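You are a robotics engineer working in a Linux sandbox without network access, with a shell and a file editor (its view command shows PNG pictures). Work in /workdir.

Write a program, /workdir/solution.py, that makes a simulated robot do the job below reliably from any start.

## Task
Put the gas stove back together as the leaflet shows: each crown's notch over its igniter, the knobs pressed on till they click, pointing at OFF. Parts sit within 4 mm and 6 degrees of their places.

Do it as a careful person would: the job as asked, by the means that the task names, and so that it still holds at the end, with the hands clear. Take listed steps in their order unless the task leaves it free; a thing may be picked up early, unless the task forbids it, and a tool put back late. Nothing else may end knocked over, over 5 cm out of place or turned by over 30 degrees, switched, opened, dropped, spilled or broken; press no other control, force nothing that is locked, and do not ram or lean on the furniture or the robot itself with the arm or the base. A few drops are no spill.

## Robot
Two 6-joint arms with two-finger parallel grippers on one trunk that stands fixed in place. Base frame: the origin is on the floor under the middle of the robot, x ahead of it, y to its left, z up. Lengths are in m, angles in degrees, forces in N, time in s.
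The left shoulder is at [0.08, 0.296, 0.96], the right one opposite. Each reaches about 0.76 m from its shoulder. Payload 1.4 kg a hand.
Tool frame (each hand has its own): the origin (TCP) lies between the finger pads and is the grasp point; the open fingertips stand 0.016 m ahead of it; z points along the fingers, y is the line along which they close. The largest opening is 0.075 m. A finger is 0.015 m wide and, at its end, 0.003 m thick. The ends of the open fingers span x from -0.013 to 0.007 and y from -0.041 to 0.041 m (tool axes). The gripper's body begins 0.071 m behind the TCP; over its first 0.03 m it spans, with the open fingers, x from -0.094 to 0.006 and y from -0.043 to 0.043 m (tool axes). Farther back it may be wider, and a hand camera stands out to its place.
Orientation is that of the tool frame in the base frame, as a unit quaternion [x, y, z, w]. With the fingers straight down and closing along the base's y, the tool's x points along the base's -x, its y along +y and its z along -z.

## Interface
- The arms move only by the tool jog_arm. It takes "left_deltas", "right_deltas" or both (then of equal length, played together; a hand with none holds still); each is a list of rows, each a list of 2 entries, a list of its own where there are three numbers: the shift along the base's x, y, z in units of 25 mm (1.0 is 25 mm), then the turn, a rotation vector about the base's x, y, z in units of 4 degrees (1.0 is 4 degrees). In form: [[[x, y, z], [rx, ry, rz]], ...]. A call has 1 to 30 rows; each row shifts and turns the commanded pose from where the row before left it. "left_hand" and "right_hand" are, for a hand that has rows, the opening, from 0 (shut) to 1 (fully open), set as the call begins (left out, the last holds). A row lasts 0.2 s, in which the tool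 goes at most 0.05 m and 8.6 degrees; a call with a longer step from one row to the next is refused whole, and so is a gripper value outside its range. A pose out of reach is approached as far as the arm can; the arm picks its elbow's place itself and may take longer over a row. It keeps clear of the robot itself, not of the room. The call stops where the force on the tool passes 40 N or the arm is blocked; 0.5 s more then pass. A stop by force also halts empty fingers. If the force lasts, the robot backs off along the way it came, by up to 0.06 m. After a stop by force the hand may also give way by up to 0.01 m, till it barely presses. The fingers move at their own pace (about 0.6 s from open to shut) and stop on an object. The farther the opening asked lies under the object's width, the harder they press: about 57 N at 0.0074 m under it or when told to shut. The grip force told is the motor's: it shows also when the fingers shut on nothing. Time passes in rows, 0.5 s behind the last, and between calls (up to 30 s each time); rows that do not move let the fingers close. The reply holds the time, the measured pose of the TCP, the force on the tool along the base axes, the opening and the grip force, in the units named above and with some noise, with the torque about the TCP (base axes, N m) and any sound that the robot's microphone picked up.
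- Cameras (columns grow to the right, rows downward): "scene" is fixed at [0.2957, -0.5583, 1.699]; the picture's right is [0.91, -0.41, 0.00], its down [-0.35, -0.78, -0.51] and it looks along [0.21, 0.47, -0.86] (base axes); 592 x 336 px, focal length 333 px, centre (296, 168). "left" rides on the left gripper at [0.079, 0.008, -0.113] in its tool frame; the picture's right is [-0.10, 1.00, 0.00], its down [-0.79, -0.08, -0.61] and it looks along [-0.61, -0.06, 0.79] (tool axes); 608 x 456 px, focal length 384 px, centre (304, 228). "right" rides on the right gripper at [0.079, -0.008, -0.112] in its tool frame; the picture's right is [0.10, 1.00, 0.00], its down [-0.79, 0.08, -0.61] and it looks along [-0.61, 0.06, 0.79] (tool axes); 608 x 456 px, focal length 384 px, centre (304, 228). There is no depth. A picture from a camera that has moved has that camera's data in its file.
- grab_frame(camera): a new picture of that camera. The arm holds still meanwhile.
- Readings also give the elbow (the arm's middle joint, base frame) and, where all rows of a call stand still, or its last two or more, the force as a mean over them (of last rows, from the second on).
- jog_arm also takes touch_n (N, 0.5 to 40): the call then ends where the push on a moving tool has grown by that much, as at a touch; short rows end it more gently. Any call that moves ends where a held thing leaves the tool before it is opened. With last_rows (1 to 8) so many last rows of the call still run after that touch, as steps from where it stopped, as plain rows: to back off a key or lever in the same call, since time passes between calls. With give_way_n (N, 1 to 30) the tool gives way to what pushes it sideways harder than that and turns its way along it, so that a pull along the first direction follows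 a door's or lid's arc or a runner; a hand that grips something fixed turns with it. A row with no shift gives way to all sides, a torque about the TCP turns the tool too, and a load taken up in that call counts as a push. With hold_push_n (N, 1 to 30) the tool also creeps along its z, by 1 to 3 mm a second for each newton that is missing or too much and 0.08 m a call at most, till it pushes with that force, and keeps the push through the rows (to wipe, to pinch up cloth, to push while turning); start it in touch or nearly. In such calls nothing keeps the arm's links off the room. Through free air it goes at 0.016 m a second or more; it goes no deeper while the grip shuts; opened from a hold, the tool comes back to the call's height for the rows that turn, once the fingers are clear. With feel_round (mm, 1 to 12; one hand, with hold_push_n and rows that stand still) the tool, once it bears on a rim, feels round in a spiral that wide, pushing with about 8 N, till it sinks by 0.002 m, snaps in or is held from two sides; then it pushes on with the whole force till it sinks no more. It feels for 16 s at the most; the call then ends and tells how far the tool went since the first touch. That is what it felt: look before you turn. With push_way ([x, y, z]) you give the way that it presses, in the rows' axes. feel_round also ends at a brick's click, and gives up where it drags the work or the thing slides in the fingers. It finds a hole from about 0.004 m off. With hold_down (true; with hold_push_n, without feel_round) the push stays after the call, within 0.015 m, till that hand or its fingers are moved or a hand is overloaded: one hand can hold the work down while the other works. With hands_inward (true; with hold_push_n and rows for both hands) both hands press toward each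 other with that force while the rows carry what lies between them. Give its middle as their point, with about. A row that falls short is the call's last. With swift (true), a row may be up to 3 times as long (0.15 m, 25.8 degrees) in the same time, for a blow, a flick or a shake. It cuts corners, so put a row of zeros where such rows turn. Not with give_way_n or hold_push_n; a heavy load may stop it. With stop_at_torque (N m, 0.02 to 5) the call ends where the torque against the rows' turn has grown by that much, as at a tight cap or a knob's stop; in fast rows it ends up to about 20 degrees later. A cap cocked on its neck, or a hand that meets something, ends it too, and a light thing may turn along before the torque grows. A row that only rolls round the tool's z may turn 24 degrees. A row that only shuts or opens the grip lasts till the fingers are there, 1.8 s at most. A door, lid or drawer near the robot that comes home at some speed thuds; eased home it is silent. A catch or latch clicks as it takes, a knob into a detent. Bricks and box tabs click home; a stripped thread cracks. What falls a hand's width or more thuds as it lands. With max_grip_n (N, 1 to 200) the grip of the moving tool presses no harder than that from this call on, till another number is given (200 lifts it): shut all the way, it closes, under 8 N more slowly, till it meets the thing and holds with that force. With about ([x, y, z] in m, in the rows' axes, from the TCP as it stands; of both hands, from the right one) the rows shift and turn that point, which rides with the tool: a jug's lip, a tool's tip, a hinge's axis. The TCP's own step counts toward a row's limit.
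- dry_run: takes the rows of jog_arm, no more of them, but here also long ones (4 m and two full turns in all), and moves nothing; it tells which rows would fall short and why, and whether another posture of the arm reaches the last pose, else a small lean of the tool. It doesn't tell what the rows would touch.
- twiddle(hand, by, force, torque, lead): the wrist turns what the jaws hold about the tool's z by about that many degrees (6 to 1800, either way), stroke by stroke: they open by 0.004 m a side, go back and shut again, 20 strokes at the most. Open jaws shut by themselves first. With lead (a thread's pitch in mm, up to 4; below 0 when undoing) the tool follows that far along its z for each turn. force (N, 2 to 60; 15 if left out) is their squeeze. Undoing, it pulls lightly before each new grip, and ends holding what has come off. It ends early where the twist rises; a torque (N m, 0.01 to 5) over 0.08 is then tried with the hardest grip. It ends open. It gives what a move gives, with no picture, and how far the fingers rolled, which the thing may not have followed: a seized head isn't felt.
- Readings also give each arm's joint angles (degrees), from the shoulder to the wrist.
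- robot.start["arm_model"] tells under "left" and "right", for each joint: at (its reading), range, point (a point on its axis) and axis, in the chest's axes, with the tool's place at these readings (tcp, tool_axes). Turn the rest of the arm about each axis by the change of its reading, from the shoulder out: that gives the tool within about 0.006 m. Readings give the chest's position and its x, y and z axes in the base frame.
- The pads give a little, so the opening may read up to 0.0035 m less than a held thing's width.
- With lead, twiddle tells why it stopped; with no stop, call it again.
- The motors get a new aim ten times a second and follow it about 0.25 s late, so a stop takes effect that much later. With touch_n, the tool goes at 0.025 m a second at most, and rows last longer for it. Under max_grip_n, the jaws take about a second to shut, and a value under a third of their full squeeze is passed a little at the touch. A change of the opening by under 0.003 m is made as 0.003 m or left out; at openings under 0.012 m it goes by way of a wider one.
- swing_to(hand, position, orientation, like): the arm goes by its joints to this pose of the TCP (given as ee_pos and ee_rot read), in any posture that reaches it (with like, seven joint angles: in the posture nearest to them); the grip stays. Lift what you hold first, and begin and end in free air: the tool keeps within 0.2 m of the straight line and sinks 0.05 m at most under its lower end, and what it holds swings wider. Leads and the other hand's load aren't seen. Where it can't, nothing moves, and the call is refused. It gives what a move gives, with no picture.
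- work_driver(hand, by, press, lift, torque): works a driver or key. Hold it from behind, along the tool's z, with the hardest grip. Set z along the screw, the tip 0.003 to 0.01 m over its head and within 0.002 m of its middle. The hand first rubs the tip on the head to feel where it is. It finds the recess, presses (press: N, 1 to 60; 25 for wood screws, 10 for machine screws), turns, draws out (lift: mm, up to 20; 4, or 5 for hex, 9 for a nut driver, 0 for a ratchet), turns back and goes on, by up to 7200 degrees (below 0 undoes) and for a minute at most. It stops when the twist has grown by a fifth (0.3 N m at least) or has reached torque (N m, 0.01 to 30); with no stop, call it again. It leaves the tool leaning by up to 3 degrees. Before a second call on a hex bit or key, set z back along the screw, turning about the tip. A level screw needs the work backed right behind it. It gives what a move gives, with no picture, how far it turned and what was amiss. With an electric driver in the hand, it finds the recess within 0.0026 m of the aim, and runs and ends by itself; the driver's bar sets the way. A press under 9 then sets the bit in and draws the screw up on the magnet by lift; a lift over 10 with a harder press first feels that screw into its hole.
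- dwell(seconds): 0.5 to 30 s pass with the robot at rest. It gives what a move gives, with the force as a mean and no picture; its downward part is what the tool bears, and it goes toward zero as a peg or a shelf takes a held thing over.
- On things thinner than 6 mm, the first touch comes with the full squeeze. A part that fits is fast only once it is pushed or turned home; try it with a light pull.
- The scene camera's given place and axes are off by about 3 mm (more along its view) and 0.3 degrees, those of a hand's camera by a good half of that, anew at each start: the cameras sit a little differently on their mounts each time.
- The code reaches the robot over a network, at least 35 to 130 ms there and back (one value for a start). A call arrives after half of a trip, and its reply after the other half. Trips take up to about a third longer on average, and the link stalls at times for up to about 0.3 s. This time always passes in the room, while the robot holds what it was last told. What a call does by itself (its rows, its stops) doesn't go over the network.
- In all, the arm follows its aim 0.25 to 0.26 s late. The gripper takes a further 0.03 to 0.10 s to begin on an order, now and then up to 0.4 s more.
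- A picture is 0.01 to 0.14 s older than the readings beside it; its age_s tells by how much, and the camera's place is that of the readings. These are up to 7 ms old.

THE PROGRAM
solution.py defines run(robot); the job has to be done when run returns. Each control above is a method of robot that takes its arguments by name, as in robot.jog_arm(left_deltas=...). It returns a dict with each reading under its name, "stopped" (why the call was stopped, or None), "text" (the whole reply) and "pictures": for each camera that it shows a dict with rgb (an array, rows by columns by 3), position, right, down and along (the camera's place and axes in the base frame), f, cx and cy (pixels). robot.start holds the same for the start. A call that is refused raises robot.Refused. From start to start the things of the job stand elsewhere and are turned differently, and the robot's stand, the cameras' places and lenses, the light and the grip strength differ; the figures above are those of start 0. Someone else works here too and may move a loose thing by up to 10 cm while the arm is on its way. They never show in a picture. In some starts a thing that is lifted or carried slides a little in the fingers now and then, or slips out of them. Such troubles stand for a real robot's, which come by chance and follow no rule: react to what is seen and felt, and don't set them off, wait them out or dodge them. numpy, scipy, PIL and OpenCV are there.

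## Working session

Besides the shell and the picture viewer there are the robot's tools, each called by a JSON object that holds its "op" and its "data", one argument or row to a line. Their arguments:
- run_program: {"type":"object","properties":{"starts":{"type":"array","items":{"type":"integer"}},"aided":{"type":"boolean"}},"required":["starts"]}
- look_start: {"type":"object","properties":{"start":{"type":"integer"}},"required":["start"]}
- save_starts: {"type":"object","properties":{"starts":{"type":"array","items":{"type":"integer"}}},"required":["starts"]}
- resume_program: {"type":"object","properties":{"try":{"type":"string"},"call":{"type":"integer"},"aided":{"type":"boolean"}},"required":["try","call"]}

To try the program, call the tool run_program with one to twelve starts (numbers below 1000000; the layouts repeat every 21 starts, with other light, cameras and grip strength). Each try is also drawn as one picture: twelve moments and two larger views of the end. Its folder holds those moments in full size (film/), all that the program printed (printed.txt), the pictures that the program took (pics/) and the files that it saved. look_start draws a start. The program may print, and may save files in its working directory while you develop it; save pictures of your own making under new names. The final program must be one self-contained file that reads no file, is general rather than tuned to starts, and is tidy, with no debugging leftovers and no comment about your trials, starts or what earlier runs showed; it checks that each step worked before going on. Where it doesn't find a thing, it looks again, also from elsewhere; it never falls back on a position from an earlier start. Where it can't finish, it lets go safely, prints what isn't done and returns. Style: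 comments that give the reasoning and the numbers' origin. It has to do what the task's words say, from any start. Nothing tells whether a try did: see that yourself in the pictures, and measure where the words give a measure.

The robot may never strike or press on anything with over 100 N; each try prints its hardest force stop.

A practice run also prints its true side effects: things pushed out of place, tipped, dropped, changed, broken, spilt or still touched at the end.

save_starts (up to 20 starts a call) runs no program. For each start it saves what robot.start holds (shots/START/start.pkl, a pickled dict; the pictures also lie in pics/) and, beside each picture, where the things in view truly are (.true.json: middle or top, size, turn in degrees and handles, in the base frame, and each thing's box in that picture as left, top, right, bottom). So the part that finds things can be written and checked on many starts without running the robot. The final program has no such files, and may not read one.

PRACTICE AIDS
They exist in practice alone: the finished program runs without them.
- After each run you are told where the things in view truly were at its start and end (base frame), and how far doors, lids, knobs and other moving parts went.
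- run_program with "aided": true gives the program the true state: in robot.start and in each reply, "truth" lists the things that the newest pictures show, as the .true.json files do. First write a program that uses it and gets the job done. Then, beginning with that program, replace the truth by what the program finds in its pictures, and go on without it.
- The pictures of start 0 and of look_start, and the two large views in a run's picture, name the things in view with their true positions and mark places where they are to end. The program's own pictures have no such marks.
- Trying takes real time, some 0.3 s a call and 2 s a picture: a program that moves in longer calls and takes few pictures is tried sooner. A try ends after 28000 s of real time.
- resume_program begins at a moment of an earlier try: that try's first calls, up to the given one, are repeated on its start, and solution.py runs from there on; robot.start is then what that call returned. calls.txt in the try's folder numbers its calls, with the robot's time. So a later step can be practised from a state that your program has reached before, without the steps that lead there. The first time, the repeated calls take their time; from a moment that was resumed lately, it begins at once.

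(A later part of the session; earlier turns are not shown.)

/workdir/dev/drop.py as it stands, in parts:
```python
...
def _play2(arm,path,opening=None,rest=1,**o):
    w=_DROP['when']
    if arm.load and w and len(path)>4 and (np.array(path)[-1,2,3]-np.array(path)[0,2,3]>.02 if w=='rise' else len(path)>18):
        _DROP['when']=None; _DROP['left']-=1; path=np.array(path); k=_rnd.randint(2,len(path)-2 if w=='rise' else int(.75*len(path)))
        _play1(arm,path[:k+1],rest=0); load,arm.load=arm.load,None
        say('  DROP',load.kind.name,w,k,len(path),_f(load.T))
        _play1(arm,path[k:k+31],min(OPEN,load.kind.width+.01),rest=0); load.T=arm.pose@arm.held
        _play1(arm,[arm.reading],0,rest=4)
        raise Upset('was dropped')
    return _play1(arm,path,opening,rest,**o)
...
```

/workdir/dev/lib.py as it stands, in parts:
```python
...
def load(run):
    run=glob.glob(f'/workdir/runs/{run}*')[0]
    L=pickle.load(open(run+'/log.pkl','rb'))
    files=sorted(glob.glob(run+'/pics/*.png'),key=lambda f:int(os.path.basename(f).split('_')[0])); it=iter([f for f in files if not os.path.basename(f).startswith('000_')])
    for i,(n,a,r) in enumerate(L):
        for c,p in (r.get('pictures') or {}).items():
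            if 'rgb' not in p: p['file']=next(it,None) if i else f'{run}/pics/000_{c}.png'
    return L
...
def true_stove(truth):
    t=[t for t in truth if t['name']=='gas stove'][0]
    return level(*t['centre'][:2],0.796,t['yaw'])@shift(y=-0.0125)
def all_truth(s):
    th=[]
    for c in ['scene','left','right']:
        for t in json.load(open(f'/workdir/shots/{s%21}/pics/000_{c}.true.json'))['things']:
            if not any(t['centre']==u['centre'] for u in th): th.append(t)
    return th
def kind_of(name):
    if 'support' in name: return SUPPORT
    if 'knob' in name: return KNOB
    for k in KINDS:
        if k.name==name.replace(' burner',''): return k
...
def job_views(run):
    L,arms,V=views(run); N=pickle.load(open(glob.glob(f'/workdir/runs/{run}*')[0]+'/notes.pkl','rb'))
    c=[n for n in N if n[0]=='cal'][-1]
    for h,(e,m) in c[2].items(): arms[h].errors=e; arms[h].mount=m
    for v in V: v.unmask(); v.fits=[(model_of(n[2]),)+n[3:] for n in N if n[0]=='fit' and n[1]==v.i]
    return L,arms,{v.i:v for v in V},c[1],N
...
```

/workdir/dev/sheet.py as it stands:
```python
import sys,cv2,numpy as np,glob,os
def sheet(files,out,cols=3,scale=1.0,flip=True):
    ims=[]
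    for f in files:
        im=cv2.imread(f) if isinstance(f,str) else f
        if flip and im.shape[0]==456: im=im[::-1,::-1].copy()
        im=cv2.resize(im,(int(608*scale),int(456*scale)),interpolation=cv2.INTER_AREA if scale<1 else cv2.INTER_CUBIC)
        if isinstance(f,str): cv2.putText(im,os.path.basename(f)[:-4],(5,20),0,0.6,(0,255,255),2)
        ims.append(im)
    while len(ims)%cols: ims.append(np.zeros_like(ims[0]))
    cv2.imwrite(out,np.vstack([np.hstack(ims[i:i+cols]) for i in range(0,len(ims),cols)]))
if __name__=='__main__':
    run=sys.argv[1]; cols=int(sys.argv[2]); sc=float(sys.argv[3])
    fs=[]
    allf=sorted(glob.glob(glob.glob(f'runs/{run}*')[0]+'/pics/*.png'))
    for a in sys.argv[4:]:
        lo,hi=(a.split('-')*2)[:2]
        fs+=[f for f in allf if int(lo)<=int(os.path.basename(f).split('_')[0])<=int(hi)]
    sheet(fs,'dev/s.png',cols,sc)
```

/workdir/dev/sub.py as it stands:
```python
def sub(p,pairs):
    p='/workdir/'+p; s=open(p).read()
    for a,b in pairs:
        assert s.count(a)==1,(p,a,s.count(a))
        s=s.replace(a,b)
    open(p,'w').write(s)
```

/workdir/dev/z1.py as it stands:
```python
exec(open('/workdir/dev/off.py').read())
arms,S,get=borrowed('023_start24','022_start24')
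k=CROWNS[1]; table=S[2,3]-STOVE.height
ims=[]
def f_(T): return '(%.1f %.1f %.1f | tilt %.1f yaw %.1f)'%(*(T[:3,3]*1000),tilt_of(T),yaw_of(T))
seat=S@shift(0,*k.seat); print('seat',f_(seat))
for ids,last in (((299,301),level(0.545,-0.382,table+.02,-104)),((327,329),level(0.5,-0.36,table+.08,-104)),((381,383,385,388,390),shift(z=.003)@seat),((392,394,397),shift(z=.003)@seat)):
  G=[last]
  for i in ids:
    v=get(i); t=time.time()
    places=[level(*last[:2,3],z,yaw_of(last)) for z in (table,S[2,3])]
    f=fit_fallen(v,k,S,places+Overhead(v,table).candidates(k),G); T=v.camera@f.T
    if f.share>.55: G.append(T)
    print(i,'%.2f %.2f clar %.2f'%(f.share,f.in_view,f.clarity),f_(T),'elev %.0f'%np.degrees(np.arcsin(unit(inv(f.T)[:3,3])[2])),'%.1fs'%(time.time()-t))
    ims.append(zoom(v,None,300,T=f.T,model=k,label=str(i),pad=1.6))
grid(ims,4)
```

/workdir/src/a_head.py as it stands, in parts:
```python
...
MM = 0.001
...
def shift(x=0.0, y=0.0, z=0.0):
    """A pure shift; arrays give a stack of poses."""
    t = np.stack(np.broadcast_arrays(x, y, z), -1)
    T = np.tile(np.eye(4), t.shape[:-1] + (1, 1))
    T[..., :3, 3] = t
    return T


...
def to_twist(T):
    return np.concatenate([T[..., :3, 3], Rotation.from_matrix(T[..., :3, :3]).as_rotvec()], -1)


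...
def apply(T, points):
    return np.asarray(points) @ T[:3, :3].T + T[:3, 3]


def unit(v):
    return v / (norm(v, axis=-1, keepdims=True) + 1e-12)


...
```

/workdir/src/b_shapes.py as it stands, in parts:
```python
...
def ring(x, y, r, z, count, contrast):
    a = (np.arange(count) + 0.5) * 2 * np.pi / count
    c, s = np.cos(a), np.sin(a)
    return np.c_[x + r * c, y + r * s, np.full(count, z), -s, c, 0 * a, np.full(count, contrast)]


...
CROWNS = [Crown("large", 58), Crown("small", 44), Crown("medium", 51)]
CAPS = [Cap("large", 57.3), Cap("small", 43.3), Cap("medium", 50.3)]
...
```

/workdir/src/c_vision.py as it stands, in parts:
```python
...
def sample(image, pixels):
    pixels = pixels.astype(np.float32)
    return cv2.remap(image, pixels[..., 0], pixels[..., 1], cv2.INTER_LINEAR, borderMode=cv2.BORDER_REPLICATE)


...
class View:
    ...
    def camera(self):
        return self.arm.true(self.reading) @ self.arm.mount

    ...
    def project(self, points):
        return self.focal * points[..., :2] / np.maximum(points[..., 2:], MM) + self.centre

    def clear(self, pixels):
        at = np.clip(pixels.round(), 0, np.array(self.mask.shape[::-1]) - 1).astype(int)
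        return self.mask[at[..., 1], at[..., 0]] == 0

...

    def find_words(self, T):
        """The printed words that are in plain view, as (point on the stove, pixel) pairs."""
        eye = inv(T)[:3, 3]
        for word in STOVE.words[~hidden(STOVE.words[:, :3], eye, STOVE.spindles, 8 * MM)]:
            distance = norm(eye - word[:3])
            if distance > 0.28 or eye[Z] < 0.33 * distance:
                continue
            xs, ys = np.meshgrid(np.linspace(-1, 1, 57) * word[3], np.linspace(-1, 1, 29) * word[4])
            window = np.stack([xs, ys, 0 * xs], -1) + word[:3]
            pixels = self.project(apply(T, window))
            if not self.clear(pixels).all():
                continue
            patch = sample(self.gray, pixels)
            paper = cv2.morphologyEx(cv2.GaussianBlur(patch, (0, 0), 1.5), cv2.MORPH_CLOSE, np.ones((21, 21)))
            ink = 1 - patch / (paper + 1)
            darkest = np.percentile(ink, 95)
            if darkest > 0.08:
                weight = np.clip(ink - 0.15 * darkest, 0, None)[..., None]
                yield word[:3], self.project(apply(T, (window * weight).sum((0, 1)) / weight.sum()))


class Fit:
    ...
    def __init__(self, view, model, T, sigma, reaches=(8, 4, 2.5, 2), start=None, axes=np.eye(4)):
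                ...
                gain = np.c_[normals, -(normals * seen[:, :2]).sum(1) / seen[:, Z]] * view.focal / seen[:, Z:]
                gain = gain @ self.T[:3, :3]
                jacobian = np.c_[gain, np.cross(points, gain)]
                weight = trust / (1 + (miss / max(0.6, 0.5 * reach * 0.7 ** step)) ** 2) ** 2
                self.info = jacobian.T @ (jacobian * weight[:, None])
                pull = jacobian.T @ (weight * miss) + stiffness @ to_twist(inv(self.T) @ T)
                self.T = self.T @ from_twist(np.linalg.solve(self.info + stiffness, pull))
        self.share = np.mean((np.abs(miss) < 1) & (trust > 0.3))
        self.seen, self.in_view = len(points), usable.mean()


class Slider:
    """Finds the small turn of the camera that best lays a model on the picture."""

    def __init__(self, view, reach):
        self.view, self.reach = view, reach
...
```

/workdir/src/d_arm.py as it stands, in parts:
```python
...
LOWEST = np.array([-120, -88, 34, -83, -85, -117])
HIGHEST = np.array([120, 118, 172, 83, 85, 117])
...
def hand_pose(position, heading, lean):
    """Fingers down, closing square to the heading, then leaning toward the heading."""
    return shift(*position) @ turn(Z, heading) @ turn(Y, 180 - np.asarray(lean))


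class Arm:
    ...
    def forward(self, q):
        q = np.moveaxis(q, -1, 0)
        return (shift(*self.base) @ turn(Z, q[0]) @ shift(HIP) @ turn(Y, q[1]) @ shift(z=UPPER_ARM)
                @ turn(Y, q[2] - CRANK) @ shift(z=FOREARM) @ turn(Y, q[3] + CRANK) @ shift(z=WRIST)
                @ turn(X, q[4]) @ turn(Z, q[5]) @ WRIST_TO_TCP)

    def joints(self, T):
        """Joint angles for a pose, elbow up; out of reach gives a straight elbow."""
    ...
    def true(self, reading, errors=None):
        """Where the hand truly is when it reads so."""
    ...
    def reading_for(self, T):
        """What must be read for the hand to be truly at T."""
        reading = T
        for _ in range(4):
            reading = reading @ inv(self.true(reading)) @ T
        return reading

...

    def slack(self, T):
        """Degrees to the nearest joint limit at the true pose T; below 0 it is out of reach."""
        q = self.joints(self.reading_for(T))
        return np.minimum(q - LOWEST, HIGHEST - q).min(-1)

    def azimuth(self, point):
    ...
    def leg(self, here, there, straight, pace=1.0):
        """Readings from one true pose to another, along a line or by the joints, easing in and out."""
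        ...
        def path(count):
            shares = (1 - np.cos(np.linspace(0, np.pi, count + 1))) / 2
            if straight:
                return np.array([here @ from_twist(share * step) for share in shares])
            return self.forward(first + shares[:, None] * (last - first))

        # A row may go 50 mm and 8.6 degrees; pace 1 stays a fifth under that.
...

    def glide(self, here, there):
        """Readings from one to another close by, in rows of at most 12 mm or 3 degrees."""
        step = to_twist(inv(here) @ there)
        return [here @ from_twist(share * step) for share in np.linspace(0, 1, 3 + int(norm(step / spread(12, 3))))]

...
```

```bash
cd /workdir; for s in 3 7 9 10; do echo "#### $s"; grep -h "== mount\|DROP\|\] fallen\|truth\|GAVE\|\] check" runs/024_start$s/trace.txt | grep -v "check.*True" | awk '/== mount/{m=$0;next} {if(m){print m;m=""} print}' | cut -c1-175 | awk '!(/fallen pan|truth/ && c++>28)' | head -48; done
```

```text
#### 3
[46] == mount large crown 0
[63]   DROP large crown rise 4 6 (372.2 66.6 768.3 | 0.2 0.5 117.5)
[73] fallen large crown (373.3 66.1 776.3 | -0.1 0.4 117.9) -> (371.3 66.4 745.8 | 0.0 0.0 117.3)
[73]    truth [([377, 67, 751], 117.0, [740, 762])]
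[142] == mount medium crown 2
[161]   DROP medium crown travel 22 49 (485.1 -324.4 785.6 | 1.1 -1.1 153.0)
[171] fallen medium crown (439.5 -398.1 783.6 | -0.2 1.9 -141.8) -> (483.7 -325.0 745.8 | 0.0 0.0 153.9)
[171]    truth [([488, -329, 751], 153.0, [740, 762])]
[311] == mount medium cap 2
[330]   DROP medium cap travel 2 26 (380.2 -100.5 791.2 | 0.3 -0.6 1.7)
[340] fallen medium cap (645.3 -148.8 849.7 | 0.8 -1.7 -12.0) -> (637.4 -155.8 811.8 | -0.1 -0.4 -11.4)
[340]    truth [([393, -94, 746], 126.0, [740, 753])]
[346] check medium cap False (-1.3 -3.3 -3.7 | 0.0 0.1 70.4) aimed (1.9 -1.1 -4.0 | 0.2 -0.4 70.4)
[463] check medium cap False (-2.5 -0.7 -4.2 | 0.1 -0.1 69.8) aimed (-0.6 -1.9 0.6 | -0.2 0.1 69.9)
[469] fallen medium cap (637.2 -151.3 811.6 | -0.0 -0.1 -12.1) -> (637.1 -153.9 812.4 | 0.1 -0.0 -12.1)
[469]    truth [([393, -94, 746], 126.0, [740, 753])]
[475] check medium cap False (-2.2 -0.2 -4.5 | 0.2 -0.2 69.8) aimed (-0.0 -1.2 -3.4 | 0.1 0.0 69.8)
[498] fallen medium cap (637.5 -153.4 811.5 | -0.1 0.0 -12.0) -> (637.4 -153.6 812.0 | 0.1 -0.0 -11.9)
[498]    truth [([393, -94, 746], 126.0, [740, 753])]
[504] check medium cap False (-2.6 -1.1 -4.0 | -0.1 -0.1 69.9) aimed (-0.2 -0.8 -3.8 | 0.1 0.1 69.9)
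[554] check medium cap False (-1.0 -1.9 -3.3 | -7.0 1.9 69.8) aimed (0.2 -2.6 2.1 | -3.1 1.3 69.8)
[560] fallen medium cap (636.3 -153.1 812.5 | -3.8 5.7 -11.9) -> (638.0 -155.7 814.2 | -3.3 11.0 -12.8)
[560]    truth [([393, -94, 746], 126.0, [740, 753])]
[566] check medium cap False (-0.3 -0.1 -2.3 | -10.5 6.9 68.7) aimed (1.9 -0.5 -1.6 | -10.2 6.5 68.7)
[608] == mount small cap 1
[627]   DROP small cap travel 12 44 (454.6 -446.0 822.6 | -0.8 -0.1 6.4)
[637] fallen small cap (624.4 -22.1 849.5 | 0.3 -2.2 67.8) -> (616.8 -23.4 812.6 | 0.3 -0.0 68.6)
[637]    truth [([449, -445, 746], -114.0, [740, 753])]
[643] check small cap False (-0.6 -3.3 -4.1 | -0.3 0.4 150.5) aimed (3.7 -2.1 -3.2 | 0.3 0.2 150.5)
[758] check small cap False (3.9 -2.3 -5.2 | -1.0 1.0 149.9) aimed (0.1 -2.0 -2.6 | -1.3 2.0 149.9)
[770] fallen small cap (616.7 -23.5 810.6 | -0.1 1.1 68.1) -> (619.6 -19.7 813.9 | -0.4 -3.5 68.6)
[770]    truth [([449, -445, 746], -114.0, [740, 753])]
[776] check small cap False (-1.0 2.6 -6.6 | 0.7 0.9 150.4) aimed (0.5 1.2 -1.9 | 2.6 -3.8 150.4)
[982] fallen small cap (618.9 -23.2 815.5 | 3.1 11.5 68.1) -> (620.9 -22.1 811.4 | 0.0 -0.4 68.5)
[982]    truth [([449, -445, 746], -114.0, [740, 753])]
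[988] check small cap False (0.8 -0.5 -4.9 | -0.0 -0.2 150.4) aimed (3.1 2.1 -4.4 | 0.4 -0.4 150.4)
[1040] check small cap False (-0.8 -0.7 -4.1 | -2.6 5.0 150.0) aimed (0.9 -2.6 2.8 | -0.5 0.6 150.0)
[1052] fallen small cap (617.6 -18.7 811.7 | 1.0 4.3 68.2) -> None
[1052]    truth [([449, -445, 746], -114.0, [740, 753])]
[1069] fallen small cap (617.6 -18.7 811.7 | 1.0 4.3 68.2) -> (621.4 -19.0 813.3 | 6.9 13.6 67.8)
[1069]    truth [([449, -445, 746], -114.0, [740, 753])]
[1069] !! GAVE UP the small cap is out of reach
[1147] == mount pan support 2
[1167]   DROP pan support travel 11 40 (654.5 -381.7 910.9 | -0.1 -0.2 44.0)
[1183] fallen pan support (654.6 -154.8 851.3 | -0.7 -4.7 97.4) -> (647.9 -396.8 745.8 | 0.0 0.0 61.4)
[1183]    truth [([603, 112, 814], -82.0, [792, 836]), ([449, 368, 762], 120.0, [740, 784]), ([649, -399, 762], 151.0, [740, 784])]
[1237] == mount pan support 1
[1257]   DROP pan support travel 18 48 (499.7 325.3 923.0 | 0.6 0.3 26.5)
#### 7
[44] == mount large crown 0
[63]   DROP large crown rise 2 6 (365.1 67.4 754.6 | 0.1 0.2 86.5)
[73] fallen large crown (366.4 67.2 777.6 | 0.1 0.0 86.4) -> (363.4 67.7 745.7 | 0.0 0.0 86.2)
[73]    truth [([362, 74, 751], 88.0, [740, 762])]
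[89]   DROP large crown rise 3 6 (365.6 67.0 764.1 | 0.0 0.1 86.7)
[99] fallen large crown (366.8 65.8 779.4 | -0.4 0.1 86.7) -> (357.6 69.4 748.9 | -30.1 -10.4 83.2)
[99]    truth [([350, 78, 753], 84.0, [726, 781])]
[175] == mount medium crown 2
[195]   DROP medium crown travel 7 28 (445.6 -317.7 841.5 | -0.9 0.0 -49.4)
[211] fallen medium crown (628.5 -145.7 841.3 | 0.5 -1.9 -91.4) -> None
[211]    truth [([453, -311, 751], -49.0, [740, 762])]
[223] fallen medium crown (628.5 -145.7 841.3 | 0.5 -1.9 -91.4) -> (703.1 -115.2 772.5 | -30.3 21.6 -107.1)
[223]    truth [([453, -311, 751], -49.0, [740, 762])]
[223] !! GAVE UP the medium crown is out of reach
[289] == mount large cap 0
[312]   DROP large cap travel 16 40 (437.0 -43.9 843.6 | 2.8 -0.3 17.1)
[322] fallen large cap (633.0 118.8 853.4 | -0.6 -2.2 77.5) -> (625.6 126.5 811.8 | -0.1 -0.2 79.1)
[322]    truth [([427, 52, 747], 92.0, [740, 753])]
[328] check large cap False (0.6 -2.4 -4.3 | 0.3 -0.0 170.8) aimed (-0.7 -2.1 -3.9 | 0.1 -0.3 170.8)
[365] fallen large cap (630.0 124.3 819.9 | -14.3 -6.9 78.5) -> (627.9 126.4 813.8 | 7.7 8.6 78.4)
[365]    truth [([427, 52, 747], 92.0, [740, 753])]
[371] check large cap False (0.0 0.4 -2.4 | -1.3 15.8 169.6) aimed (-0.8 0.3 -1.9 | -1.2 15.8 169.6)
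[563] == mount pan support 1
[583]   DROP pan support rise 4 6 (400.4 396.7 765.8 | 0.9 0.3 22.5)
[593] fallen pan support (415.5 400.4 783.6 | 0.8 -2.9 22.5) -> (398.3 396.2 745.7 | 0.0 0.0 22.1)
[593]    truth [([621, 137, 814], 180.0, [792, 836]), ([387, 404, 762], -156.0, [740, 784]), ([620, -133, 814], -90.0, [792, 836])]
#### 9
[96] == mount medium crown 2
[114]   DROP medium crown travel 34 50 (584.1 -199.2 837.4 | -12.4 4.3 -76.4)
[130] fallen medium crown (624.6 -156.6 836.2 | -0.8 -1.0 -97.8) -> (689.0 -159.3 778.2 | -47.5 15.3 -152.7)
[130]    truth [([584, -187, 803], -75.0, [792, 814])]
[130] !! GAVE UP the medium crown is out of reach
[130] == mount small crown 1
[149]   DROP small crown rise 2 6 (501.1 -381.9 748.7 | -0.4 -0.2 -141.8)
[159] fallen small crown (506.4 -381.6 773.0 | 0.8 -1.0 -141.7) -> (501.5 -380.0 744.0 | 12.2 2.1 -145.0)
[159]    truth [([503, -373, 751], -141.0, [740, 762])]
[169] fallen small crown (501.5 -380.0 744.0 | 12.2 2.1 -145.0) -> (500.6 -381.2 742.9 | -0.0 -0.0 -141.7)
[169]    truth [([503, -373, 751], -141.0, [740, 762])]
[263] == mount small cap 1
[285]   DROP small cap travel 23 40 (613.2 -208.2 828.8 | -1.8 2.6 10.8)
[295] fallen small cap (642.9 -23.5 843.7 | -0.4 -1.1 12.3) -> (636.6 -23.5 808.5 | -0.1 -0.3 13.0)
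[295]    truth [([623, -201, 807], -94.0, [792, 822])]
[301] check small cap False (0.5 -4.0 -4.3 | -0.4 0.3 111.0) aimed (1.6 -1.6 -4.4 | 0.2 -0.3 111.0)
[344] check small cap False (0.7 -2.4 -4.9 | -0.3 -0.2 109.6) aimed (1.4 -0.4 1.1 | 0.1 -0.5 109.6)
[350] fallen small cap (636.0 -22.5 808.0 | -0.3 0.1 11.7) -> (636.1 -25.2 810.4 | 0.6 -0.0 11.1)
[350]    truth [([624, -201, 807], -94.0, [792, 822])]
[356] check small cap False (0.6 -3.6 -4.3 | -0.3 0.7 109.0) aimed (3.3 -1.9 -2.6 | 0.5 0.5 109.0)
[403] check small cap False (0.6 -2.4 -4.3 | -0.3 0.3 110.0) aimed (0.6 -1.8 1.7 | -0.0 0.5 110.0)
[409] fallen small cap (635.9 -22.5 808.6 | 0.1 0.4 12.0) -> (638.0 -23.9 809.7 | 0.7 -0.5 11.7)
[409]    truth [([624, -201, 807], -94.0, [792, 822])]
[415] check small cap False (0.6 -2.7 -4.3 | -0.3 0.5 109.7) aimed (1.8 -0.2 -3.3 | 1.0 0.3 109.7)
[462] check small cap False (-0.6 -3.7 -4.5 | -0.3 0.2 110.0) aimed (0.5 -1.5 0.9 | -0.3 -0.0 110.0)
[468] fallen small cap (634.8 -21.1 808.5 | -0.1 0.3 12.1) -> (636.2 -23.3 809.4 | 0.6 -0.4 12.1)
[468]    truth [([624, -201, 807], -94.0, [792, 822])]
[474] check small cap False (-0.6 -3.7 -4.5 | -0.2 0.3 110.0) aimed (1.5 -2.1 -3.5 | 0.8 0.2 110.0)
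[519] check small cap False (0.3 -3.1 -4.4 | -0.3 0.2 110.1) aimed (1.0 -1.1 1.1 | -0.3 -0.7 110.1)
[525] fallen small cap (635.3 -22.0 808.6 | -0.0 0.3 12.2) -> (637.4 -24.5 809.6 | 0.7 -0.4 11.3)
[525]    truth [([624, -201, 807], -94.0, [792, 822])]
[531] check small cap False (0.2 -2.9 -4.4 | -0.2 0.3 109.2) aimed (2.4 -0.7 -3.4 | 0.9 0.3 109.2)
[579] check small cap False (-0.0 -3.1 -4.5 | -0.2 0.3 109.9) aimed (-0.3 -0.0 1.3 | 2.0 -0.6 109.9)
[585] fallen small cap (635.4 -21.7 808.4 | 0.1 0.3 12.0) -> (636.7 -24.4 810.2 | 0.4 -0.3 12.0)
[585]    truth [([624, -201, 807], -94.0, [792, 822])]
[591] check small cap False (0.1 -3.5 -4.3 | -0.2 0.3 109.9) aimed (2.5 -1.4 -2.8 | 0.5 0.1 109.9)
[638] check small cap False (0.7 -3.3 -4.4 | -0.1 0.0 109.8) aimed (1.0 -0.9 1.2 | 0.0 -0.6 109.8)
[644] fallen small cap (635.0 -22.4 808.5 | -0.0 0.1 11.9) -> (636.3 -25.3 810.2 | 0.5 -0.3 11.3)
[644]    truth [([624, -201, 807], -94.0, [792, 822])]
[650] check small cap False (0.7 -3.4 -4.3 | -0.2 0.3 109.2) aimed (3.4 -1.7 -2.8 | 0.6 0.2 109.2)
[693] check small cap False (-0.5 -2.4 -4.9 | -0.1 0.2 109.9) aimed (0.6 -0.8 1.3 | 0.3 -0.2 109.9)
[701] fallen small cap (636.2 -21.3 808.0 | 0.1 0.2 12.0) -> (636.4 -23.0 810.0 | 0.5 -0.4 11.6)
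[701]    truth [([624, -201, 807], -94.0, [792, 822])]
[707] check small cap False (-0.6 -3.3 -4.5 | -0.2 0.5 109.5) aimed (1.1 -1.9 -2.9 | 0.7 0.1 109.5)
[755] check small cap False (0.1 -2.5 -4.7 | -0.1 0.1 110.0) aimed (0.7 -0.7 1.3 | -0.2 -0.1 110.0)
[761] fallen small cap (636.0 -21.9 808.2 | -0.0 0.1 12.1) -> (637.1 -24.2 810.6 | 1.1 0.3 12.1)
[761]    truth [([624, -201, 807], -94.0, [792, 822])]
[767] check small cap False (0.3 -1.9 -5.0 | -0.2 -0.1 110.1) aimed (2.2 -1.1 -2.3 | 0.5 1.2 110.1)
#### 10
[44] == mount large crown 0
[61]   DROP large crown rise 2 6 (464.1 106.7 747.4 | -0.1 0.7 -71.2)
[71] fallen large crown (474.2 100.9 777.3 | 0.0 -2.3 -71.2) -> (462.5 104.8 744.0 | 0.0 0.0 -71.8)
[71]    truth [([465, 105, 751], -72.0, [740, 762])]
[91]   DROP large crown travel 5 25 (466.3 105.2 834.3 | 0.2 0.8 -71.3)
[107] fallen large crown (687.3 72.3 848.6 | 0.3 -3.9 -84.9) -> None
[107]    truth [([467, 104, 751], -72.0, [740, 762])]
[121] fallen large crown (687.3 72.3 848.6 | 0.3 -3.9 -84.9) -> None
[121]    truth [([467, 104, 751], -72.0, [740, 762])]
[182] == mount medium crown 2
[202]   DROP medium crown travel 31 56 (565.6 -301.8 822.6 | -25.7 14.2 -33.7)
[218] fallen medium crown (701.7 -190.5 840.2 | -0.7 -1.0 -85.3) -> None
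[218]    truth [([611, -372, 751], 94.0, [740, 762])]
[237] fallen medium crown (701.7 -190.5 840.2 | -0.7 -1.0 -85.3) -> None
[237]    truth [([611, -372, 751], 94.0, [740, 762])]
[277] fallen medium crown (606.1 -370.1 744.0 | 0.0 0.0 -84.7) -> None
[277]    truth [([611, -372, 751], 94.0, [740, 762])]
[318] fallen medium crown (593.2 -386.5 744.0 | 0.0 0.0 -79.4) -> None
[318]    truth [([611, -372, 751], 94.0, [740, 762])]
[358] fallen medium crown (607.2 -364.0 744.0 | 0.0 0.0 -88.9) -> None
[358]    truth [([611, -372, 751], 94.0, [740, 762])]
[358] !! GAVE UP no medium crown was found
[358] == mount small crown 1
[383] fallen small crown (475.9 -407.0 775.2 | 0.6 -1.8 -138.2) -> (464.7 -404.3 748.0 | 33.8 -38.3 -132.2)
[383]    truth [([459, -400, 753], -135.0, [727, 779])]
[505] == mount small cap 1
[525]   DROP small cap travel 17 41 (637.6 -394.8 826.4 | -1.0 -0.2 14.4)
[541] fallen small cap (693.1 -61.3 847.7 | -0.1 -1.7 44.3) -> (681.4 -55.5 812.5 | -0.2 0.3 46.0)
[541]    truth []
[547] check small cap False (-1.1 -0.9 -5.8 | -0.2 0.3 131.5) aimed (-1.6 -4.3 -1.5 | -0.4 0.1 131.5)
[601] check small cap False (-1.8 -0.9 -5.5 | -0.2 0.4 130.2) aimed (0.1 -0.7 3.3 | -0.4 0.1 130.2)
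[613] fallen small cap (684.8 -55.0 808.5 | 0.1 0.4 44.7) -> None
[613]    truth []
[626] fallen small cap (684.8 -55.0 808.5 | 0.1 0.4 44.7) -> (687.8 -54.6 806.9 | 1.4 -9.5 44.4)
[626]    truth []
[671] fallen small cap (545.9 -507.7 744.0 | 0.0 0.0 14.7) -> (640.0 -398.2 744.2 | -7.6 -0.8 0.2)
[671]    truth []
[750] == mount pan support 0
[770]   DROP pan support travel 17 32 (598.0 184.7 861.0 | 2.4 0.6 84.7)
[786] fallen pan support (694.9 78.5 841.6 | -2.8 -3.6 94.2) -> None
[786]    truth [([759, 266, 762], 160.0, [740, 784]), ([596, 211, 762], 6.0, [740, 784]), ([668, -458, 762], 61.0, [740, 784])]
[843] == mount pan support 2
[862]   DROP pan support rise 2 5 (672.1 -457.1 744.9 | -0.8 0.6 61.4)
[872] fallen pan support (686.0 -463.3 761.6 | -3.2 -1.9 60.9) -> (671.7 -457.6 744.0 | 0.0 0.0 61.6)
[872]    truth [([677, 76, 814], -176.0, [792, 836]), ([596, 211, 762], 6.0, [740, 784]), ([669, -458, 762], 61.0, [740, 784])]
[922] check pan support False (0.6 2.4 2.8 | -0.1 -4.9 179.2) aimed (-0.1 3.1 2.9 | 0.2 -4.6 179.6)
[928] fallen pan support (700.2 -190.4 798.9 | -2.4 -2.5 93.8) -> (700.0 -189.4 798.5 | -2.8 -2.6 94.2)
[928]    truth [([677, 76, 814], -176.0, [792, 836]), ([596, 211, 762], 6.0, [740, 784]), ([698, -193, 817], 94.0, [792, 842])]
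```

```bash
cd /workdir; for s in 3 9 10; do echo "#### $s"; sed -n '/mount knob 0/,$p' runs/024_start$s/trace.txt | grep  "== mount\|DROP\|\] fallen\|truth\|GAVE\|\] check\|\] pick " | grep -v "check.*True" | cut -c1-200 | head -30; done; python3 - <<'E'
import pickle
for s in (9,10):
    L=pickle.load(open(f'/workdir/runs/024_start{s}/log.pkl','rb')); last={}
    for i,(n,a,r) in enumerate(L):
        for t in r.get('truth') or []:
            if t['tilt']>50 and (t['name'],t['tilt']//10) not in last: last[t['name'],t['tilt']//10]=1; print(s,i,t['name'],t['centre'],t['yaw'],t['tilt'],t['foot_top_z'])
E
```

```text
#### 3
[1365] == mount knob 0
[1368] pick left lean 10 (499.1 480.9 745.8 | -0.0 -0.0 -97.0) clarity 1.82 cost 5 askew 0 q [22. 57. 68. 47.  5. 28.]
[1421] == mount knob 2
[1424] pick right lean 10 (390.3 -180.9 745.8 | -0.0 -0.0 -128.8) clarity 2.60 cost 5 askew 0 q [ 18.  32. 112.  30.   8.  56.]
[1479] == mount knob 1
[1482] pick left lean 10 (515.7 246.2 745.8 | 0.0 0.0 107.8) clarity 3.02 cost 17 askew -0 q [ -6.  53.  75.  43.  -4. -23.]
[1495]   DROP knob rise 3 6 (514.4 248.6 760.8 | 0.3 0.1 107.4)
[1505] fallen knob (515.4 249.2 771.6 | 0.1 -0.1 107.4) -> (512.0 244.2 745.8 | 0.0 0.0 100.8)
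[1505]    truth [([518, 243, 751], 102.0, [740, 762]), ([532, -171, 812], -82.0, [801, 823])]
[1505] pick left lean 10 (512.0 244.2 745.8 | 0.0 0.0 100.8) clarity 2.34 cost 16 askew -0 q [ -6.  52.  77.  42.  -3. -17.]
[1536] pick right lean 35 (370.9 48.7 745.8 | 0.0 0.0 18.4) clarity 2.97 cost 6 askew 0 q [ 41.  46.  91.  28. -32. -63.]
#### 9
[1518] == mount knob 0
[1522] pick left lean 20 (520.7 414.3 742.9 | 0.0 0.0 -56.1) clarity 2.86 cost 5 askew 0 q [ 13.  48.  85.  28.  -7. -20.]
[1538]   DROP knob travel 3 27 (520.7 414.2 792.3 | 0.4 0.4 -55.9)
[1554] fallen knob (551.2 127.3 838.1 | 0.6 -1.0 -97.7) -> None
[1554]    truth [([392, 106, 751], 132.0, [740, 762]), ([498, 423, 751], -56.0, [740, 762])]
[1557] pick left lean 35 (381.2 -208.5 742.9 | -0.0 -0.0 -131.3) clarity 2.58 cost 14 askew 0 q [-60.  65.  56.  25. -10. -15.]
[1617] == mount knob 2
[1619] pick left lean 0 (398.8 99.7 742.9 | 0.0 0.0 131.0) clarity 2.53 cost 16 askew 0 q [-25.  43.  95.  42.  -0. -66.]
[1654] pick right lean 35 (412.0 61.3 742.9 | 0.0 0.0 1.5) clarity 2.41 cost 6 askew 0 q [ 40.  49.  87.  20. -27. -46.]
[1701] == mount knob 1
[1720] fallen knob (551.2 127.3 838.1 | 0.6 -1.0 -97.7) -> None
[1720]    truth [([509, -130, 812], -96.0, [801, 823]), ([539, 138, 812], -96.0, [801, 823]), ([498, 423, 751], -56.0, [740, 762])]
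[1744] pick left lean 30 (517.3 410.9 742.9 | 0.0 0.0 -60.9) clarity 2.84 cost 6 askew 0 q [ 12.  41. 102.   8.  -8. -15.]
[1764]   DROP knob travel 26 41 (571.5 122.2 859.1 | 0.4 -0.4 -87.0)
[1780] fallen knob (533.4 -5.7 839.9 | 0.2 -1.0 -97.9) -> None
[1780]    truth [([509, -130, 812], -96.0, [801, 823]), ([539, 138, 812], -96.0, [801, 823]), ([587, 160, 811], -49.0, [788, 835])]
[1798] fallen knob (533.4 -5.7 839.9 | 0.2 -1.0 -97.9) -> None
[1798]    truth [([509, -130, 812], -96.0, [801, 823]), ([539, 138, 812], -96.0, [801, 823]), ([587, 160, 811], -49.0, [788, 835])]
[1837] fallen knob (533.4 -5.7 839.9 | 0.2 -1.0 -97.9) -> None
[1837]    truth [([509, -130, 812], -96.0, [801, 823]), ([539, 138, 812], -96.0, [801, 823]), ([587, 160, 811], -49.0, [788, 835])]
[1876] fallen knob (533.4 -5.7 839.9 | 0.2 -1.0 -97.9) -> None
[1876]    truth [([509, -130, 812], -96.0, [801, 823]), ([539, 138, 812], -96.0, [801, 823]), ([587, 160, 811], -49.0, [788, 835])]
[1897] fallen knob (910.3 -178.0 742.9 | 0.0 0.0 107.7) -> None
[1897]    truth [([509, -130, 812], -96.0, [801, 823]), ([587, 160, 811], -49.0, [788, 835])]
[1897] !! GAVE UP no knob was found
#### 10
[1104] == mount knob 0
[1107] pick left lean 30 (386.1 118.9 744.0 | 0.0 0.0 175.5) clarity 2.17 cost 6 askew 0 q [-22.  32. 115.  23.  28.  70.]
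[1123]   DROP knob travel 25 47 (480.6 105.2 832.0 | -3.9 12.7 -133.7)
[1139] fallen knob (569.6 70.2 835.0 | 0.7 0.1 -85.7) -> None
[1139]    truth [([465, 120, 758], -137.0, [739, 776]), ([439, -140, 751], -8.0, [740, 762]), ([511, 441, 751], 41.0, [740, 762])]
[1142] pick right lean 50 (437.2 -138.4 744.0 | 0.0 0.0 -7.4) clarity 3.13 cost 9 askew -0 q [  9.  37. 116.   9. -47. -66.]
[1201] == mount knob 2
[1205] pick left lean 0 (506.0 442.9 744.0 | 0.0 0.0 41.5) clarity 2.02 cost 16 askew 0 q [13. 60. 62. 57.  0. 62.]
[1221]   DROP knob travel 27 41 (480.3 93.7 826.6 | -0.5 0.1 -6.1)
[1237] fallen knob (448.0 29.3 778.3 | -0.7 -0.7 -15.3) -> None
[1237]    truth [([465, 120, 758], -137.0, [739, 776]), ([567, 69, 812], -86.0, [801, 823]), ([510, 105, 752], -136.0, [731, 773])]
[1255] fallen knob (448.0 29.3 778.3 | -0.7 -0.7 -15.3) -> None
[1255]    truth [([465, 120, 758], -137.0, [739, 776]), ([567, 69, 812], -86.0, [801, 823]), ([510, 105, 752], -136.0, [731, 773])]
[1273] fallen knob (569.6 70.2 835.0 | 0.7 0.1 -85.7) -> None
[1273]    truth [([465, 120, 758], -137.0, [739, 776]), ([567, 69, 812], -86.0, [801, 823]), ([510, 105, 752], -136.0, [731, 773])]
[1312] fallen knob (448.0 29.3 778.3 | -0.7 -0.7 -15.3) -> None
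[1312]    truth [([465, 120, 758], -137.0, [739, 776]), ([567, 69, 812], -86.0, [801, 823]), ([510, 105, 752], -136.0, [731, 773])]
[1331] fallen knob (569.6 70.2 835.0 | 0.7 0.1 -85.7) -> None
[1331]    truth [([465, 120, 758], -137.0, [739, 776]), ([567, 69, 812], -86.0, [801, 823]), ([510, 105, 752], -136.0, [731, 773])]
[1373] fallen knob (226.8 225.0 744.0 | 0.0 0.0 -45.3) -> None
[1373]    truth [([465, 120, 758], -137.0, [739, 776]), ([567, 69, 812], -86.0, [801, 823]), ([510, 105, 752], -136.0, [731, 773])]
[1391] fallen knob (448.0 29.3 778.3 | -0.7 -0.7 -15.3) -> None
[1391]    truth [([465, 120, 758], -137.0, [739, 776]), ([567, 69, 812], -86.0, [801, 823]), ([510, 105, 752], -136.0, [731, 773])]
[1430] fallen knob (448.0 29.3 778.3 | -0.7 -0.7 -15.3) -> None
[1430]    truth [([465, 120, 758], -137.0, [739, 776]), ([567, 69, 812], -86.0, [801, 823]), ([510, 105, 752], -136.0, [731, 773])]
[1448] fallen knob (226.8 225.0 744.0 | 0.0 0.0 -45.3) -> None
[1448]    truth [([465, 120, 758], -137.0, [739, 776]), ([567, 69, 812], -86.0, [801, 823]), ([510, 105, 752], -136.0, [731, 773])]
[1448] !! GAVE UP no knob was found
[1448] == mount knob 1
[1466] fallen knob (448.0 29.3 778.3 | -0.7 -0.7 -15.3) -> None
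9 1765 control knob [0.587, 0.16, 0.811] -49.0 118 [0.788, 0.835]
10 203 medium burner crown [0.611, -0.372, 0.751] 94.0 180 [0.74, 0.762]
10 1124 control knob [0.465, 0.12, 0.758] -137.0 94 [0.739, 0.776]
10 1222 control knob [0.51, 0.105, 0.752] -136.0 126 [0.731, 0.773]
```

```bash
cd /workdir; cat > dev/c1.py <<'E'
exec(open('/workdir/dev/lib.py').read())
run=sys.argv[1]
L,arms,V,S,N=job_views(run); out=[]
def yel(v,T,P):
    uv=v.project(apply(T,P)); ok=v.clear(uv)
    if ok.sum()<4: return np.nan,np.nan
    c=sample(v.rgb,uv[ok][None])[0]
    return np.median((c[:,0]-c[:,2])/(c.sum(1)+30)),np.median(c.mean(1))
for i,v in V.items():
    for m,T0,T,sh in v.fits:
        if m in CROWNS+CAPS and sh>0.36:
            top=ring(0,0,0.75*m.radius,m.height,24,0)[:,:3]
            side=ring(0,0,m.radius,m.under+2*MM,48,0)[:,:3]; eye=inv(T)[:3,3]; side=side[unit(eye[:2])@side[:,:2].T>0.5*m.radius]
            W=v.camera@T; d=np.nan
            if v.truth:
                tt=[t for t in v.truth if kind_of(t['name']) is m]
                d=min([norm(np.array(t['centre'])-(true_stove(all_truth(int(run.split('start')[1])))@inv(S)@W@shift(z=m.height/2))[:3,3]) for t in tt] or [1])
            out.append((run,i,m.name,sh,d,*yel(v,T,top),*yel(v,T,side)))
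    del v.rgb,v.gray
pickle.dump(out,open(f'/tmp/col_{run}.pkl','wb'))
E
sed -i 's/v=View(pic(r\[.pictures.\]\[h\]),arms\[h\]); v.i=i/v=View(pic(r["pictures"][h]),arms[h]); v.i=i/' dev/lib.py
free -m | head -2; for r in 018_start13 018_start15 018_start19 018_start20 019_start15 019_start22 019_start23 019_start25 019_start26 019_start29 021_start8 021_start12 023_start24 024_start7; do OMP_NUM_THREADS=1 timeout 100 python3 dev/c1.py $r 2>&1 | tail -1; done; ls /tmp/col_*
```

```text
               total        used        free      shared  buff/cache   available
Mem:            3984         335        3652          13         240        3649
/tmp/col_018_start13.pkl
/tmp/col_018_start15.pkl
/tmp/col_018_start19.pkl
/tmp/col_018_start20.pkl
/tmp/col_019_start15.pkl
/tmp/col_019_start22.pkl
/tmp/col_019_start23.pkl
/tmp/col_019_start25.pkl
/tmp/col_019_start26.pkl
/tmp/col_019_start29.pkl
/tmp/col_021_start12.pkl
/tmp/col_021_start8.pkl
/tmp/col_023_start24.pkl
/tmp/col_024_start7.pkl
```

```bash
cd /workdir; python3 - <<'E'
import glob,pickle,numpy as np
np.set_printoptions(precision=2,suppress=True,linewidth=200)
for f in sorted(glob.glob('/tmp/col_*.pkl')):
    D=pickle.load(open(f,'rb'))
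    s=f[9:-4]
    for k in('crown','cap'):
        A=np.array([d[5:] for d in D if k in d[2]])
        s+=' | %s n%d top %s side %s'%(k,len(A),np.nanpercentile(A[:,0],[0,5,50,95,100]),np.nanpercentile(A[:,2],[0,50,100]))
    print(s)
D=pickle.load(open('/tmp/col_024_start7.pkl','rb'))
print([(d[1],d[2][:8],round(d[3],2),round(d[4]*1000),round(float(d[5]),2),round(float(d[7]),2)) for d in D if d[4]>.015][:40])
E
```

```text
018_start13 | crown n25 top [0.07 0.1  0.22 0.29 0.33] side [0.26 0.31 0.43] | cap n22 top [-0.04 -0.03 -0.    0.    0.01] side [-0.03  0.    0.05]
018_start15 | crown n25 top [0.04 0.05 0.24 0.31 0.31] side [0.28 0.36 0.45] | cap n30 top [-0.    0.    0.03  0.03  0.03] side [0.   0.03 0.06]
018_start19 | crown n21 top [0.03 0.05 0.18 0.29 0.29] side [0.27 0.31 0.41] | cap n21 top [-0.01 -0.    0.01  0.01  0.01] side [-0.    0.01  0.08]
018_start20 | crown n21 top [0.07 0.08 0.12 0.29 0.29] side [0.25 0.29 0.41] | cap n26 top [-0.04 -0.03 -0.02 -0.01 -0.  ] side [-0.04  0.    0.16]
019_start15 | crown n25 top [0.03 0.05 0.25 0.3  0.31] side [0.28 0.34 0.45] | cap n21 top [-0.   -0.    0.03  0.03  0.03] side [0.   0.02 0.06]
019_start22 | crown n21 top [0.02 0.07 0.19 0.3  0.3 ] side [0.25 0.3  0.44] | cap n24 top [-0.03 -0.03 -0.01  0.01  0.01] side [-0.02  0.01  0.17]
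019_start23 | crown n29 top [0.08 0.09 0.25 0.34 0.34] side [0.25 0.38 0.45] | cap n27 top [-0.01 -0.    0.02  0.04  0.05] side [-0.01  0.03  0.07]
019_start25 | crown n21 top [0.02 0.04 0.23 0.31 0.31] side [0.26 0.31 0.44] | cap n21 top [-0.01 -0.01  0.01  0.01  0.01] side [-0.02  0.01  0.07]
019_start26 | crown n29 top [0.11 0.12 0.16 0.29 0.3 ] side [0.23 0.34 0.44] | cap n21 top [-0.06 -0.06 -0.03 -0.02 -0.02] side [-0.05 -0.03  0.03]
019_start29 | crown n21 top [0.05 0.06 0.14 0.27 0.29] side [0.26 0.33 0.43] | cap n27 top [-0.02 -0.02 -0.01  0.04  0.04] side [-0.04  0.02  0.07]
021_start12 | crown n36 top [0.11 0.12 0.25 0.3  0.3 ] side [0.25 0.31 0.42] | cap n32 top [-0.02 -0.02 -0.01  0.    0.01] side [-0.02 -0.01  0.06]
021_start8 | crown n33 top [0.05 0.05 0.15 0.29 0.31] side [0.28 0.31 0.45] | cap n33 top [0.   0.   0.03 0.04 0.04] side [0.   0.03 0.09]
023_start24 | crown n55 top [-0.02  0.04  0.26  0.31  0.33] side [0.15 0.3  0.43] | cap n23 top [-0.01 -0.01 -0.    0.01  0.01] side [-0.02  0.01  0.07]
024_start7 | crown n40 top [-0.01 -0.01  0.16  0.29  0.31] side [-0.01  0.28  0.41] | cap n36 top [-0.04 -0.03  0.2   0.27  0.27] side [-0.06  0.26  0.3 ]
[(203, 'medium c', np.float64(0.58), 329, -0.01, -0.01), (205, 'medium c', np.float64(0.57), 353, -0.01, -0.01), (207, 'medium c', np.float64(0.74), 195, 0.11, 0.02), (209, 'medium c', np.float64(0.66), 284, -0.01, -0.01), (211, 'medium c', np.float64(0.69), 321, -0.01, -0.01), (221, 'medium c', np.float64(0.57), 332, -0.01, -0.01), (223, 'medium c', np.float64(0.59), 333, -0.01, -0.01), (320, 'large ca', np.float64(0.77), 220, 0.27, 0.25), (322, 'large ca', np.float64(0.61), 221, 0.15, 0.25), (324, 'large ca', np.float64(0.69), 219, 0.27, 0.26), (326, 'large ca', np.float64(0.73), 221, 0.22, 0.28), (328, 'large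 ca', np.float64(0.79), 220, 0.27, 0.22), (330, 'large ca', np.float64(0.65), 220, 0.25, 0.24), (337, 'large ca', np.float64(0.68), 220, 0.21, 0.25), (345, 'large ca', np.float64(0.53), 221, 0.26, 0.29), (345, 'large ca', np.float64(0.67), 222, 0.26, 0.27), (347, 'large ca', np.float64(0.58), 244, 0.26, 0.3), (347, 'large ca', np.float64(0.67), 244, 0.27, 0.29), (349, 'large ca', np.float64(0.74), 222, 0.27, 0.29), (363, 'large ca', np.float64(0.73), 224, 0.22, 0.26), (365, 'large ca', np.float64(0.69), 225, 0.16, 0.27), (367, 'large ca', np.float64(0.76), 224, 0.23, 0.26), (369, 'large ca', np.float64(0.68), 225, 0.21, 0.27), (371, 'large ca', np.float64(0.67), 223, 0.19, 0.25), (373, 'large ca', np.float64(0.66), 224, 0.19, 0.27), (379, 'large ca', np.float64(0.61), 224, 0.11, 0.26), (385, 'large ca', np.float64(0.53), 227, 0.23, 0.27), (385, 'large ca', np.float64(0.61), 229, 0.04, 0.26), (387, 'large ca', np.float64(0.64), 236, 0.04, 0.26), (393, 'large ca', np.float64(0.6), 226, 0.05, 0.27), (409, 'large ca', np.float64(0.56), 223, 0.24, 0.28), (415, 'large ca', np.float64(0.36), 224, 0.2, 0.28), (463, 'large ca', np.float64(0.4), 222, 0.24, 0.27)]
```

```bash
cd /workdir; python3 - <<'E'
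exec(open('/workdir/dev/sub.py').read())
sub('src/c_vision.py',[('''    def find_words(self, T):''','''    def brassiness(self, T, kind):
        """How yellow a disc at T looks: brass gives 0.13 or more, black and grey under 0.08.

        Glare may bleach its top, but hardly its wall, which reads about 0.1 higher.
        """
        top, wall = (ring(0, 0, share * kind.radius, z, 32, 0)[:, :3]
                     for share, z in ((0.75, kind.height), (1, kind.under + 2 * MM)))
        wall = wall[wall[:, :2] @ unit(inv(T)[:2, 3]) > kind.radius / 2]
        values = []
        for points, extra in ((top, 0), (wall, 0.1)):
            pixels = self.project(apply(T, points))
            colours = sample(self.rgb, pixels[None])[0][self.clear(pixels)] if len(pixels) else []
            if len(colours) > 3:
                values.append(np.median((colours[:, 0] - colours[:, 2]) / (colours.sum(1) + 30)) - extra)
        return max(values, default=0.08)

    def find_words(self, T):'''),
('''        self.seen, self.in_view = len(points), usable.mean()
''','''        self.seen, self.in_view = len(points), usable.mean()
        # A crown has the outline of its cap, and a burner's cup much that of a crown.
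        if model in CROWNS and view.brassiness(self.T, model) < 0.05:
            self.share = 0.0
        if model in CAPS and view.brassiness(self.T, model) > 0.11:
            self.share = 0.0
''')])
sub('src/d_arm.py',[('''            return self.forward(first + shares[:, None] * (last - first))
''','''            poses = self.forward(first + shares[:, None] * (last - first))
            return self.levelled(poses, shares) if self.load else poses
'''),
('''    def glide(self, here, there):''','''    def levelled(self, poses, shares):
        """Takes out of a way by the joints as much of its tilt as they allow; a tilted part could land upside down."""
        up = poses[:, Z, :3]
        axes = np.cross(unit(up[0] + shares[:, None] * (up[-1] - up[0])), up)
        for part in (1, 0.7, 0.4):
            tried = poses.copy()
            tried[:, :3, :3] = poses[:, :3, :3] @ Rotation.from_rotvec(part * axes).as_matrix()
            slack = self.spare(tried)
            if slack.min() >= min(1, slack[0], slack[-1]):
                return tried
        return poses

    def glide(self, here, there):'''),
('''    def slack(self, T):
        """Degrees to the nearest joint limit at the true pose T; below 0 it is out of reach."""
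        q = self.joints(self.reading_for(T))
        return np.minimum(q - LOWEST, HIGHEST - q).min(-1)
''','''    def spare(self, reading):
        """Degrees to the nearest joint limit; below 0 it is out of reach."""
        q = self.joints(reading)
        return np.minimum(q - LOWEST, HIGHEST - q).min(-1)

    def slack(self, T):
        """The same for the true pose T."""
        return self.spare(self.reading_for(T))
''')])
sub('dev/drop.py',[("path[k:k+31],min","path[k:k+3],min"),("int(.75*len(path))","int(.62*len(path))")])
E
cat > dev/c2.py <<'E'
exec(open('/workdir/dev/lib.py').read())
# how level do random carries stay?
L,arms,V,S,N=job_views('023_start24'); rng=np.random.default_rng(0); res=[]
for _ in range(3000):
    A=arms['right']; lean=rng.choice([0,20,35,45])
    a=hand_pose((rng.uniform(.35,.7),rng.uniform(-.55,0),.85),rng.uniform(-150,150),lean); b=hand_pose((rng.uniform(.5,.68),rng.uniform(-.2,.05),.85),rng.uniform(-40,50),lean)
    if min(A.slack(a),A.slack(b))<2: continue
    r=[]
    for load in (None,1):
        A.load=load; P=A.true(A.leg(a,b,False,.6)); T=P@inv(a)@shift(*a[:3,3]); st=to_twist(inv(P[:-1])@P[1:])
        r+=[np.degrees(np.arccos(T[:,2,2].clip(-1,1))).max(),A.slack(P).min(),len(P),norm(st[:,:3],axis=1).max()*1000,np.degrees(norm(st[:,3:],axis=1).max()),np.abs(np.diff(A.joints(P),axis=0)).max(),norm(P[-1]-b)]
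    res.append(r)
res=np.array(res); print(len(res)); print(np.percentile(res,[0,50,90,99,100],axis=0).round(1))
E
OMP_NUM_THREADS=1 timeout 300 python3 dev/c2.py
```

```text
614
[[ 0.   2.2  5.   1.   0.   1.7  0.   0.   2.2  5.   1.   0.   1.7  0. ]
 [ 2.7 26.1 26.  18.3  3.7  3.9  0.   0.1 26.1 26.  18.3  3.7  3.9  0. ]
 [15.9 46.2 43.  22.5  4.1  5.5  0.   0.6 46.2 43.  22.5  4.1  5.8  0. ]
 [29.  60.6 58.  22.9  4.1  7.7  0.   1.8 60.6 58.9 22.9  4.1  7.8  0. ]
 [35.6 67.8 73.  23.   4.2 10.1  0.   2.9 67.6 76.  23.   4.1 10.1  0. ]]
```

```bash
cd /workdir; python3 - <<'E'
exec(open('/workdir/dev/sub.py').read())
s=open('src/d_arm.py').read(); a=s.index('    def levelled('); b=s.index('    def glide(')
s=s[:a]+'''    def levelled(self, poses, shares):
        """The same way without the tilt of up to 35 degrees, from which a part could land upside down."""
        up, level_poses = poses[:, Z, :3], poses.copy()
        axes = np.cross(unit(up[0] + shares[:, None] * (up[-1] - up[0])), up)
        level_poses[:, :3, :3] = poses[:, :3, :3] @ Rotation.from_rotvec(axes).as_matrix()
        return level_poses if self.spare(level_poses).min() >= min(1, self.spare(poses).min()) else poses

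'''+s[b:]
open('src/d_arm.py','w').write(s)
E
OMP_NUM_THREADS=1 timeout 300 python3 dev/c2.py; OMP_NUM_THREADS=1 timeout 500 python3 dev/z1.py; python3 dev/build.py dev dev/trace.py dev/drop.py
```

```text
614
[[ 0.   2.2  5.   1.   0.   1.7  0.   0.   2.2  5.   1.   0.   1.7  0. ]
 [ 2.7 26.1 26.  18.3  3.7  3.9  0.   0.1 26.1 26.  18.3  3.7  3.9  0. ]
 [15.9 46.2 43.  22.5  4.1  5.5  0.   0.6 46.2 43.  22.5  4.1  5.8  0. ]
 [29.  60.6 58.  22.9  4.1  7.7  0.   1.8 60.6 58.9 22.9  4.1  7.8  0. ]
 [35.6 67.8 73.  23.   4.2 10.1  0.   2.9 67.6 76.  23.   4.1 10.1  0. ]]
seat (618.0 -19.8 800.3 | tilt 0.0 yaw -81.9)
299 0.86 1.00 clar 1.95 (538.9 -383.9 747.0 | tilt 31.9 yaw -112.3) elev 85 0.9s
301 0.81 1.00 clar 1.18 (540.4 -381.0 750.8 | tilt 39.6 yaw -111.0) elev 65 0.8s
327 0.74 1.00 clar 0.08 (482.1 -396.3 751.0 | tilt 40.2 yaw -89.9) elev 27 0.8s
329 0.71 1.00 clar 0.09 (482.8 -395.5 749.8 | tilt 39.9 yaw -80.6) elev 30 0.8s
381 0.80 1.00 clar 1.24 (618.9 -21.5 803.9 | tilt 12.7 yaw -112.3) elev 18 0.9s
383 0.75 1.00 clar 1.76 (618.3 -20.3 803.6 | tilt 12.6 yaw -113.3) elev 17 0.7s
385 0.80 1.00 clar 0.50 (618.6 -20.3 803.3 | tilt 12.8 yaw -111.7) elev 13 0.8s
388 0.74 1.00 clar 1.37 (618.5 -20.7 803.5 | tilt 12.8 yaw -112.9) elev 26 0.9s
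390 0.75 1.00 clar 1.29 (618.9 -20.3 803.5 | tilt 12.5 yaw -112.3) elev 24 0.9s
392 0.88 1.00 clar 1.64 (618.9 -21.6 803.5 | tilt 12.7 yaw -112.4) elev 26 0.8s
394 0.74 1.00 clar 0.19 (617.3 -20.8 803.9 | tilt 12.7 yaw -111.6) elev 17 0.7s
397 0.65 1.00 clar 0.29 (619.2 -21.7 803.1 | tilt 12.7 yaw -94.6) elev 11 0.9s
1774 lines
```

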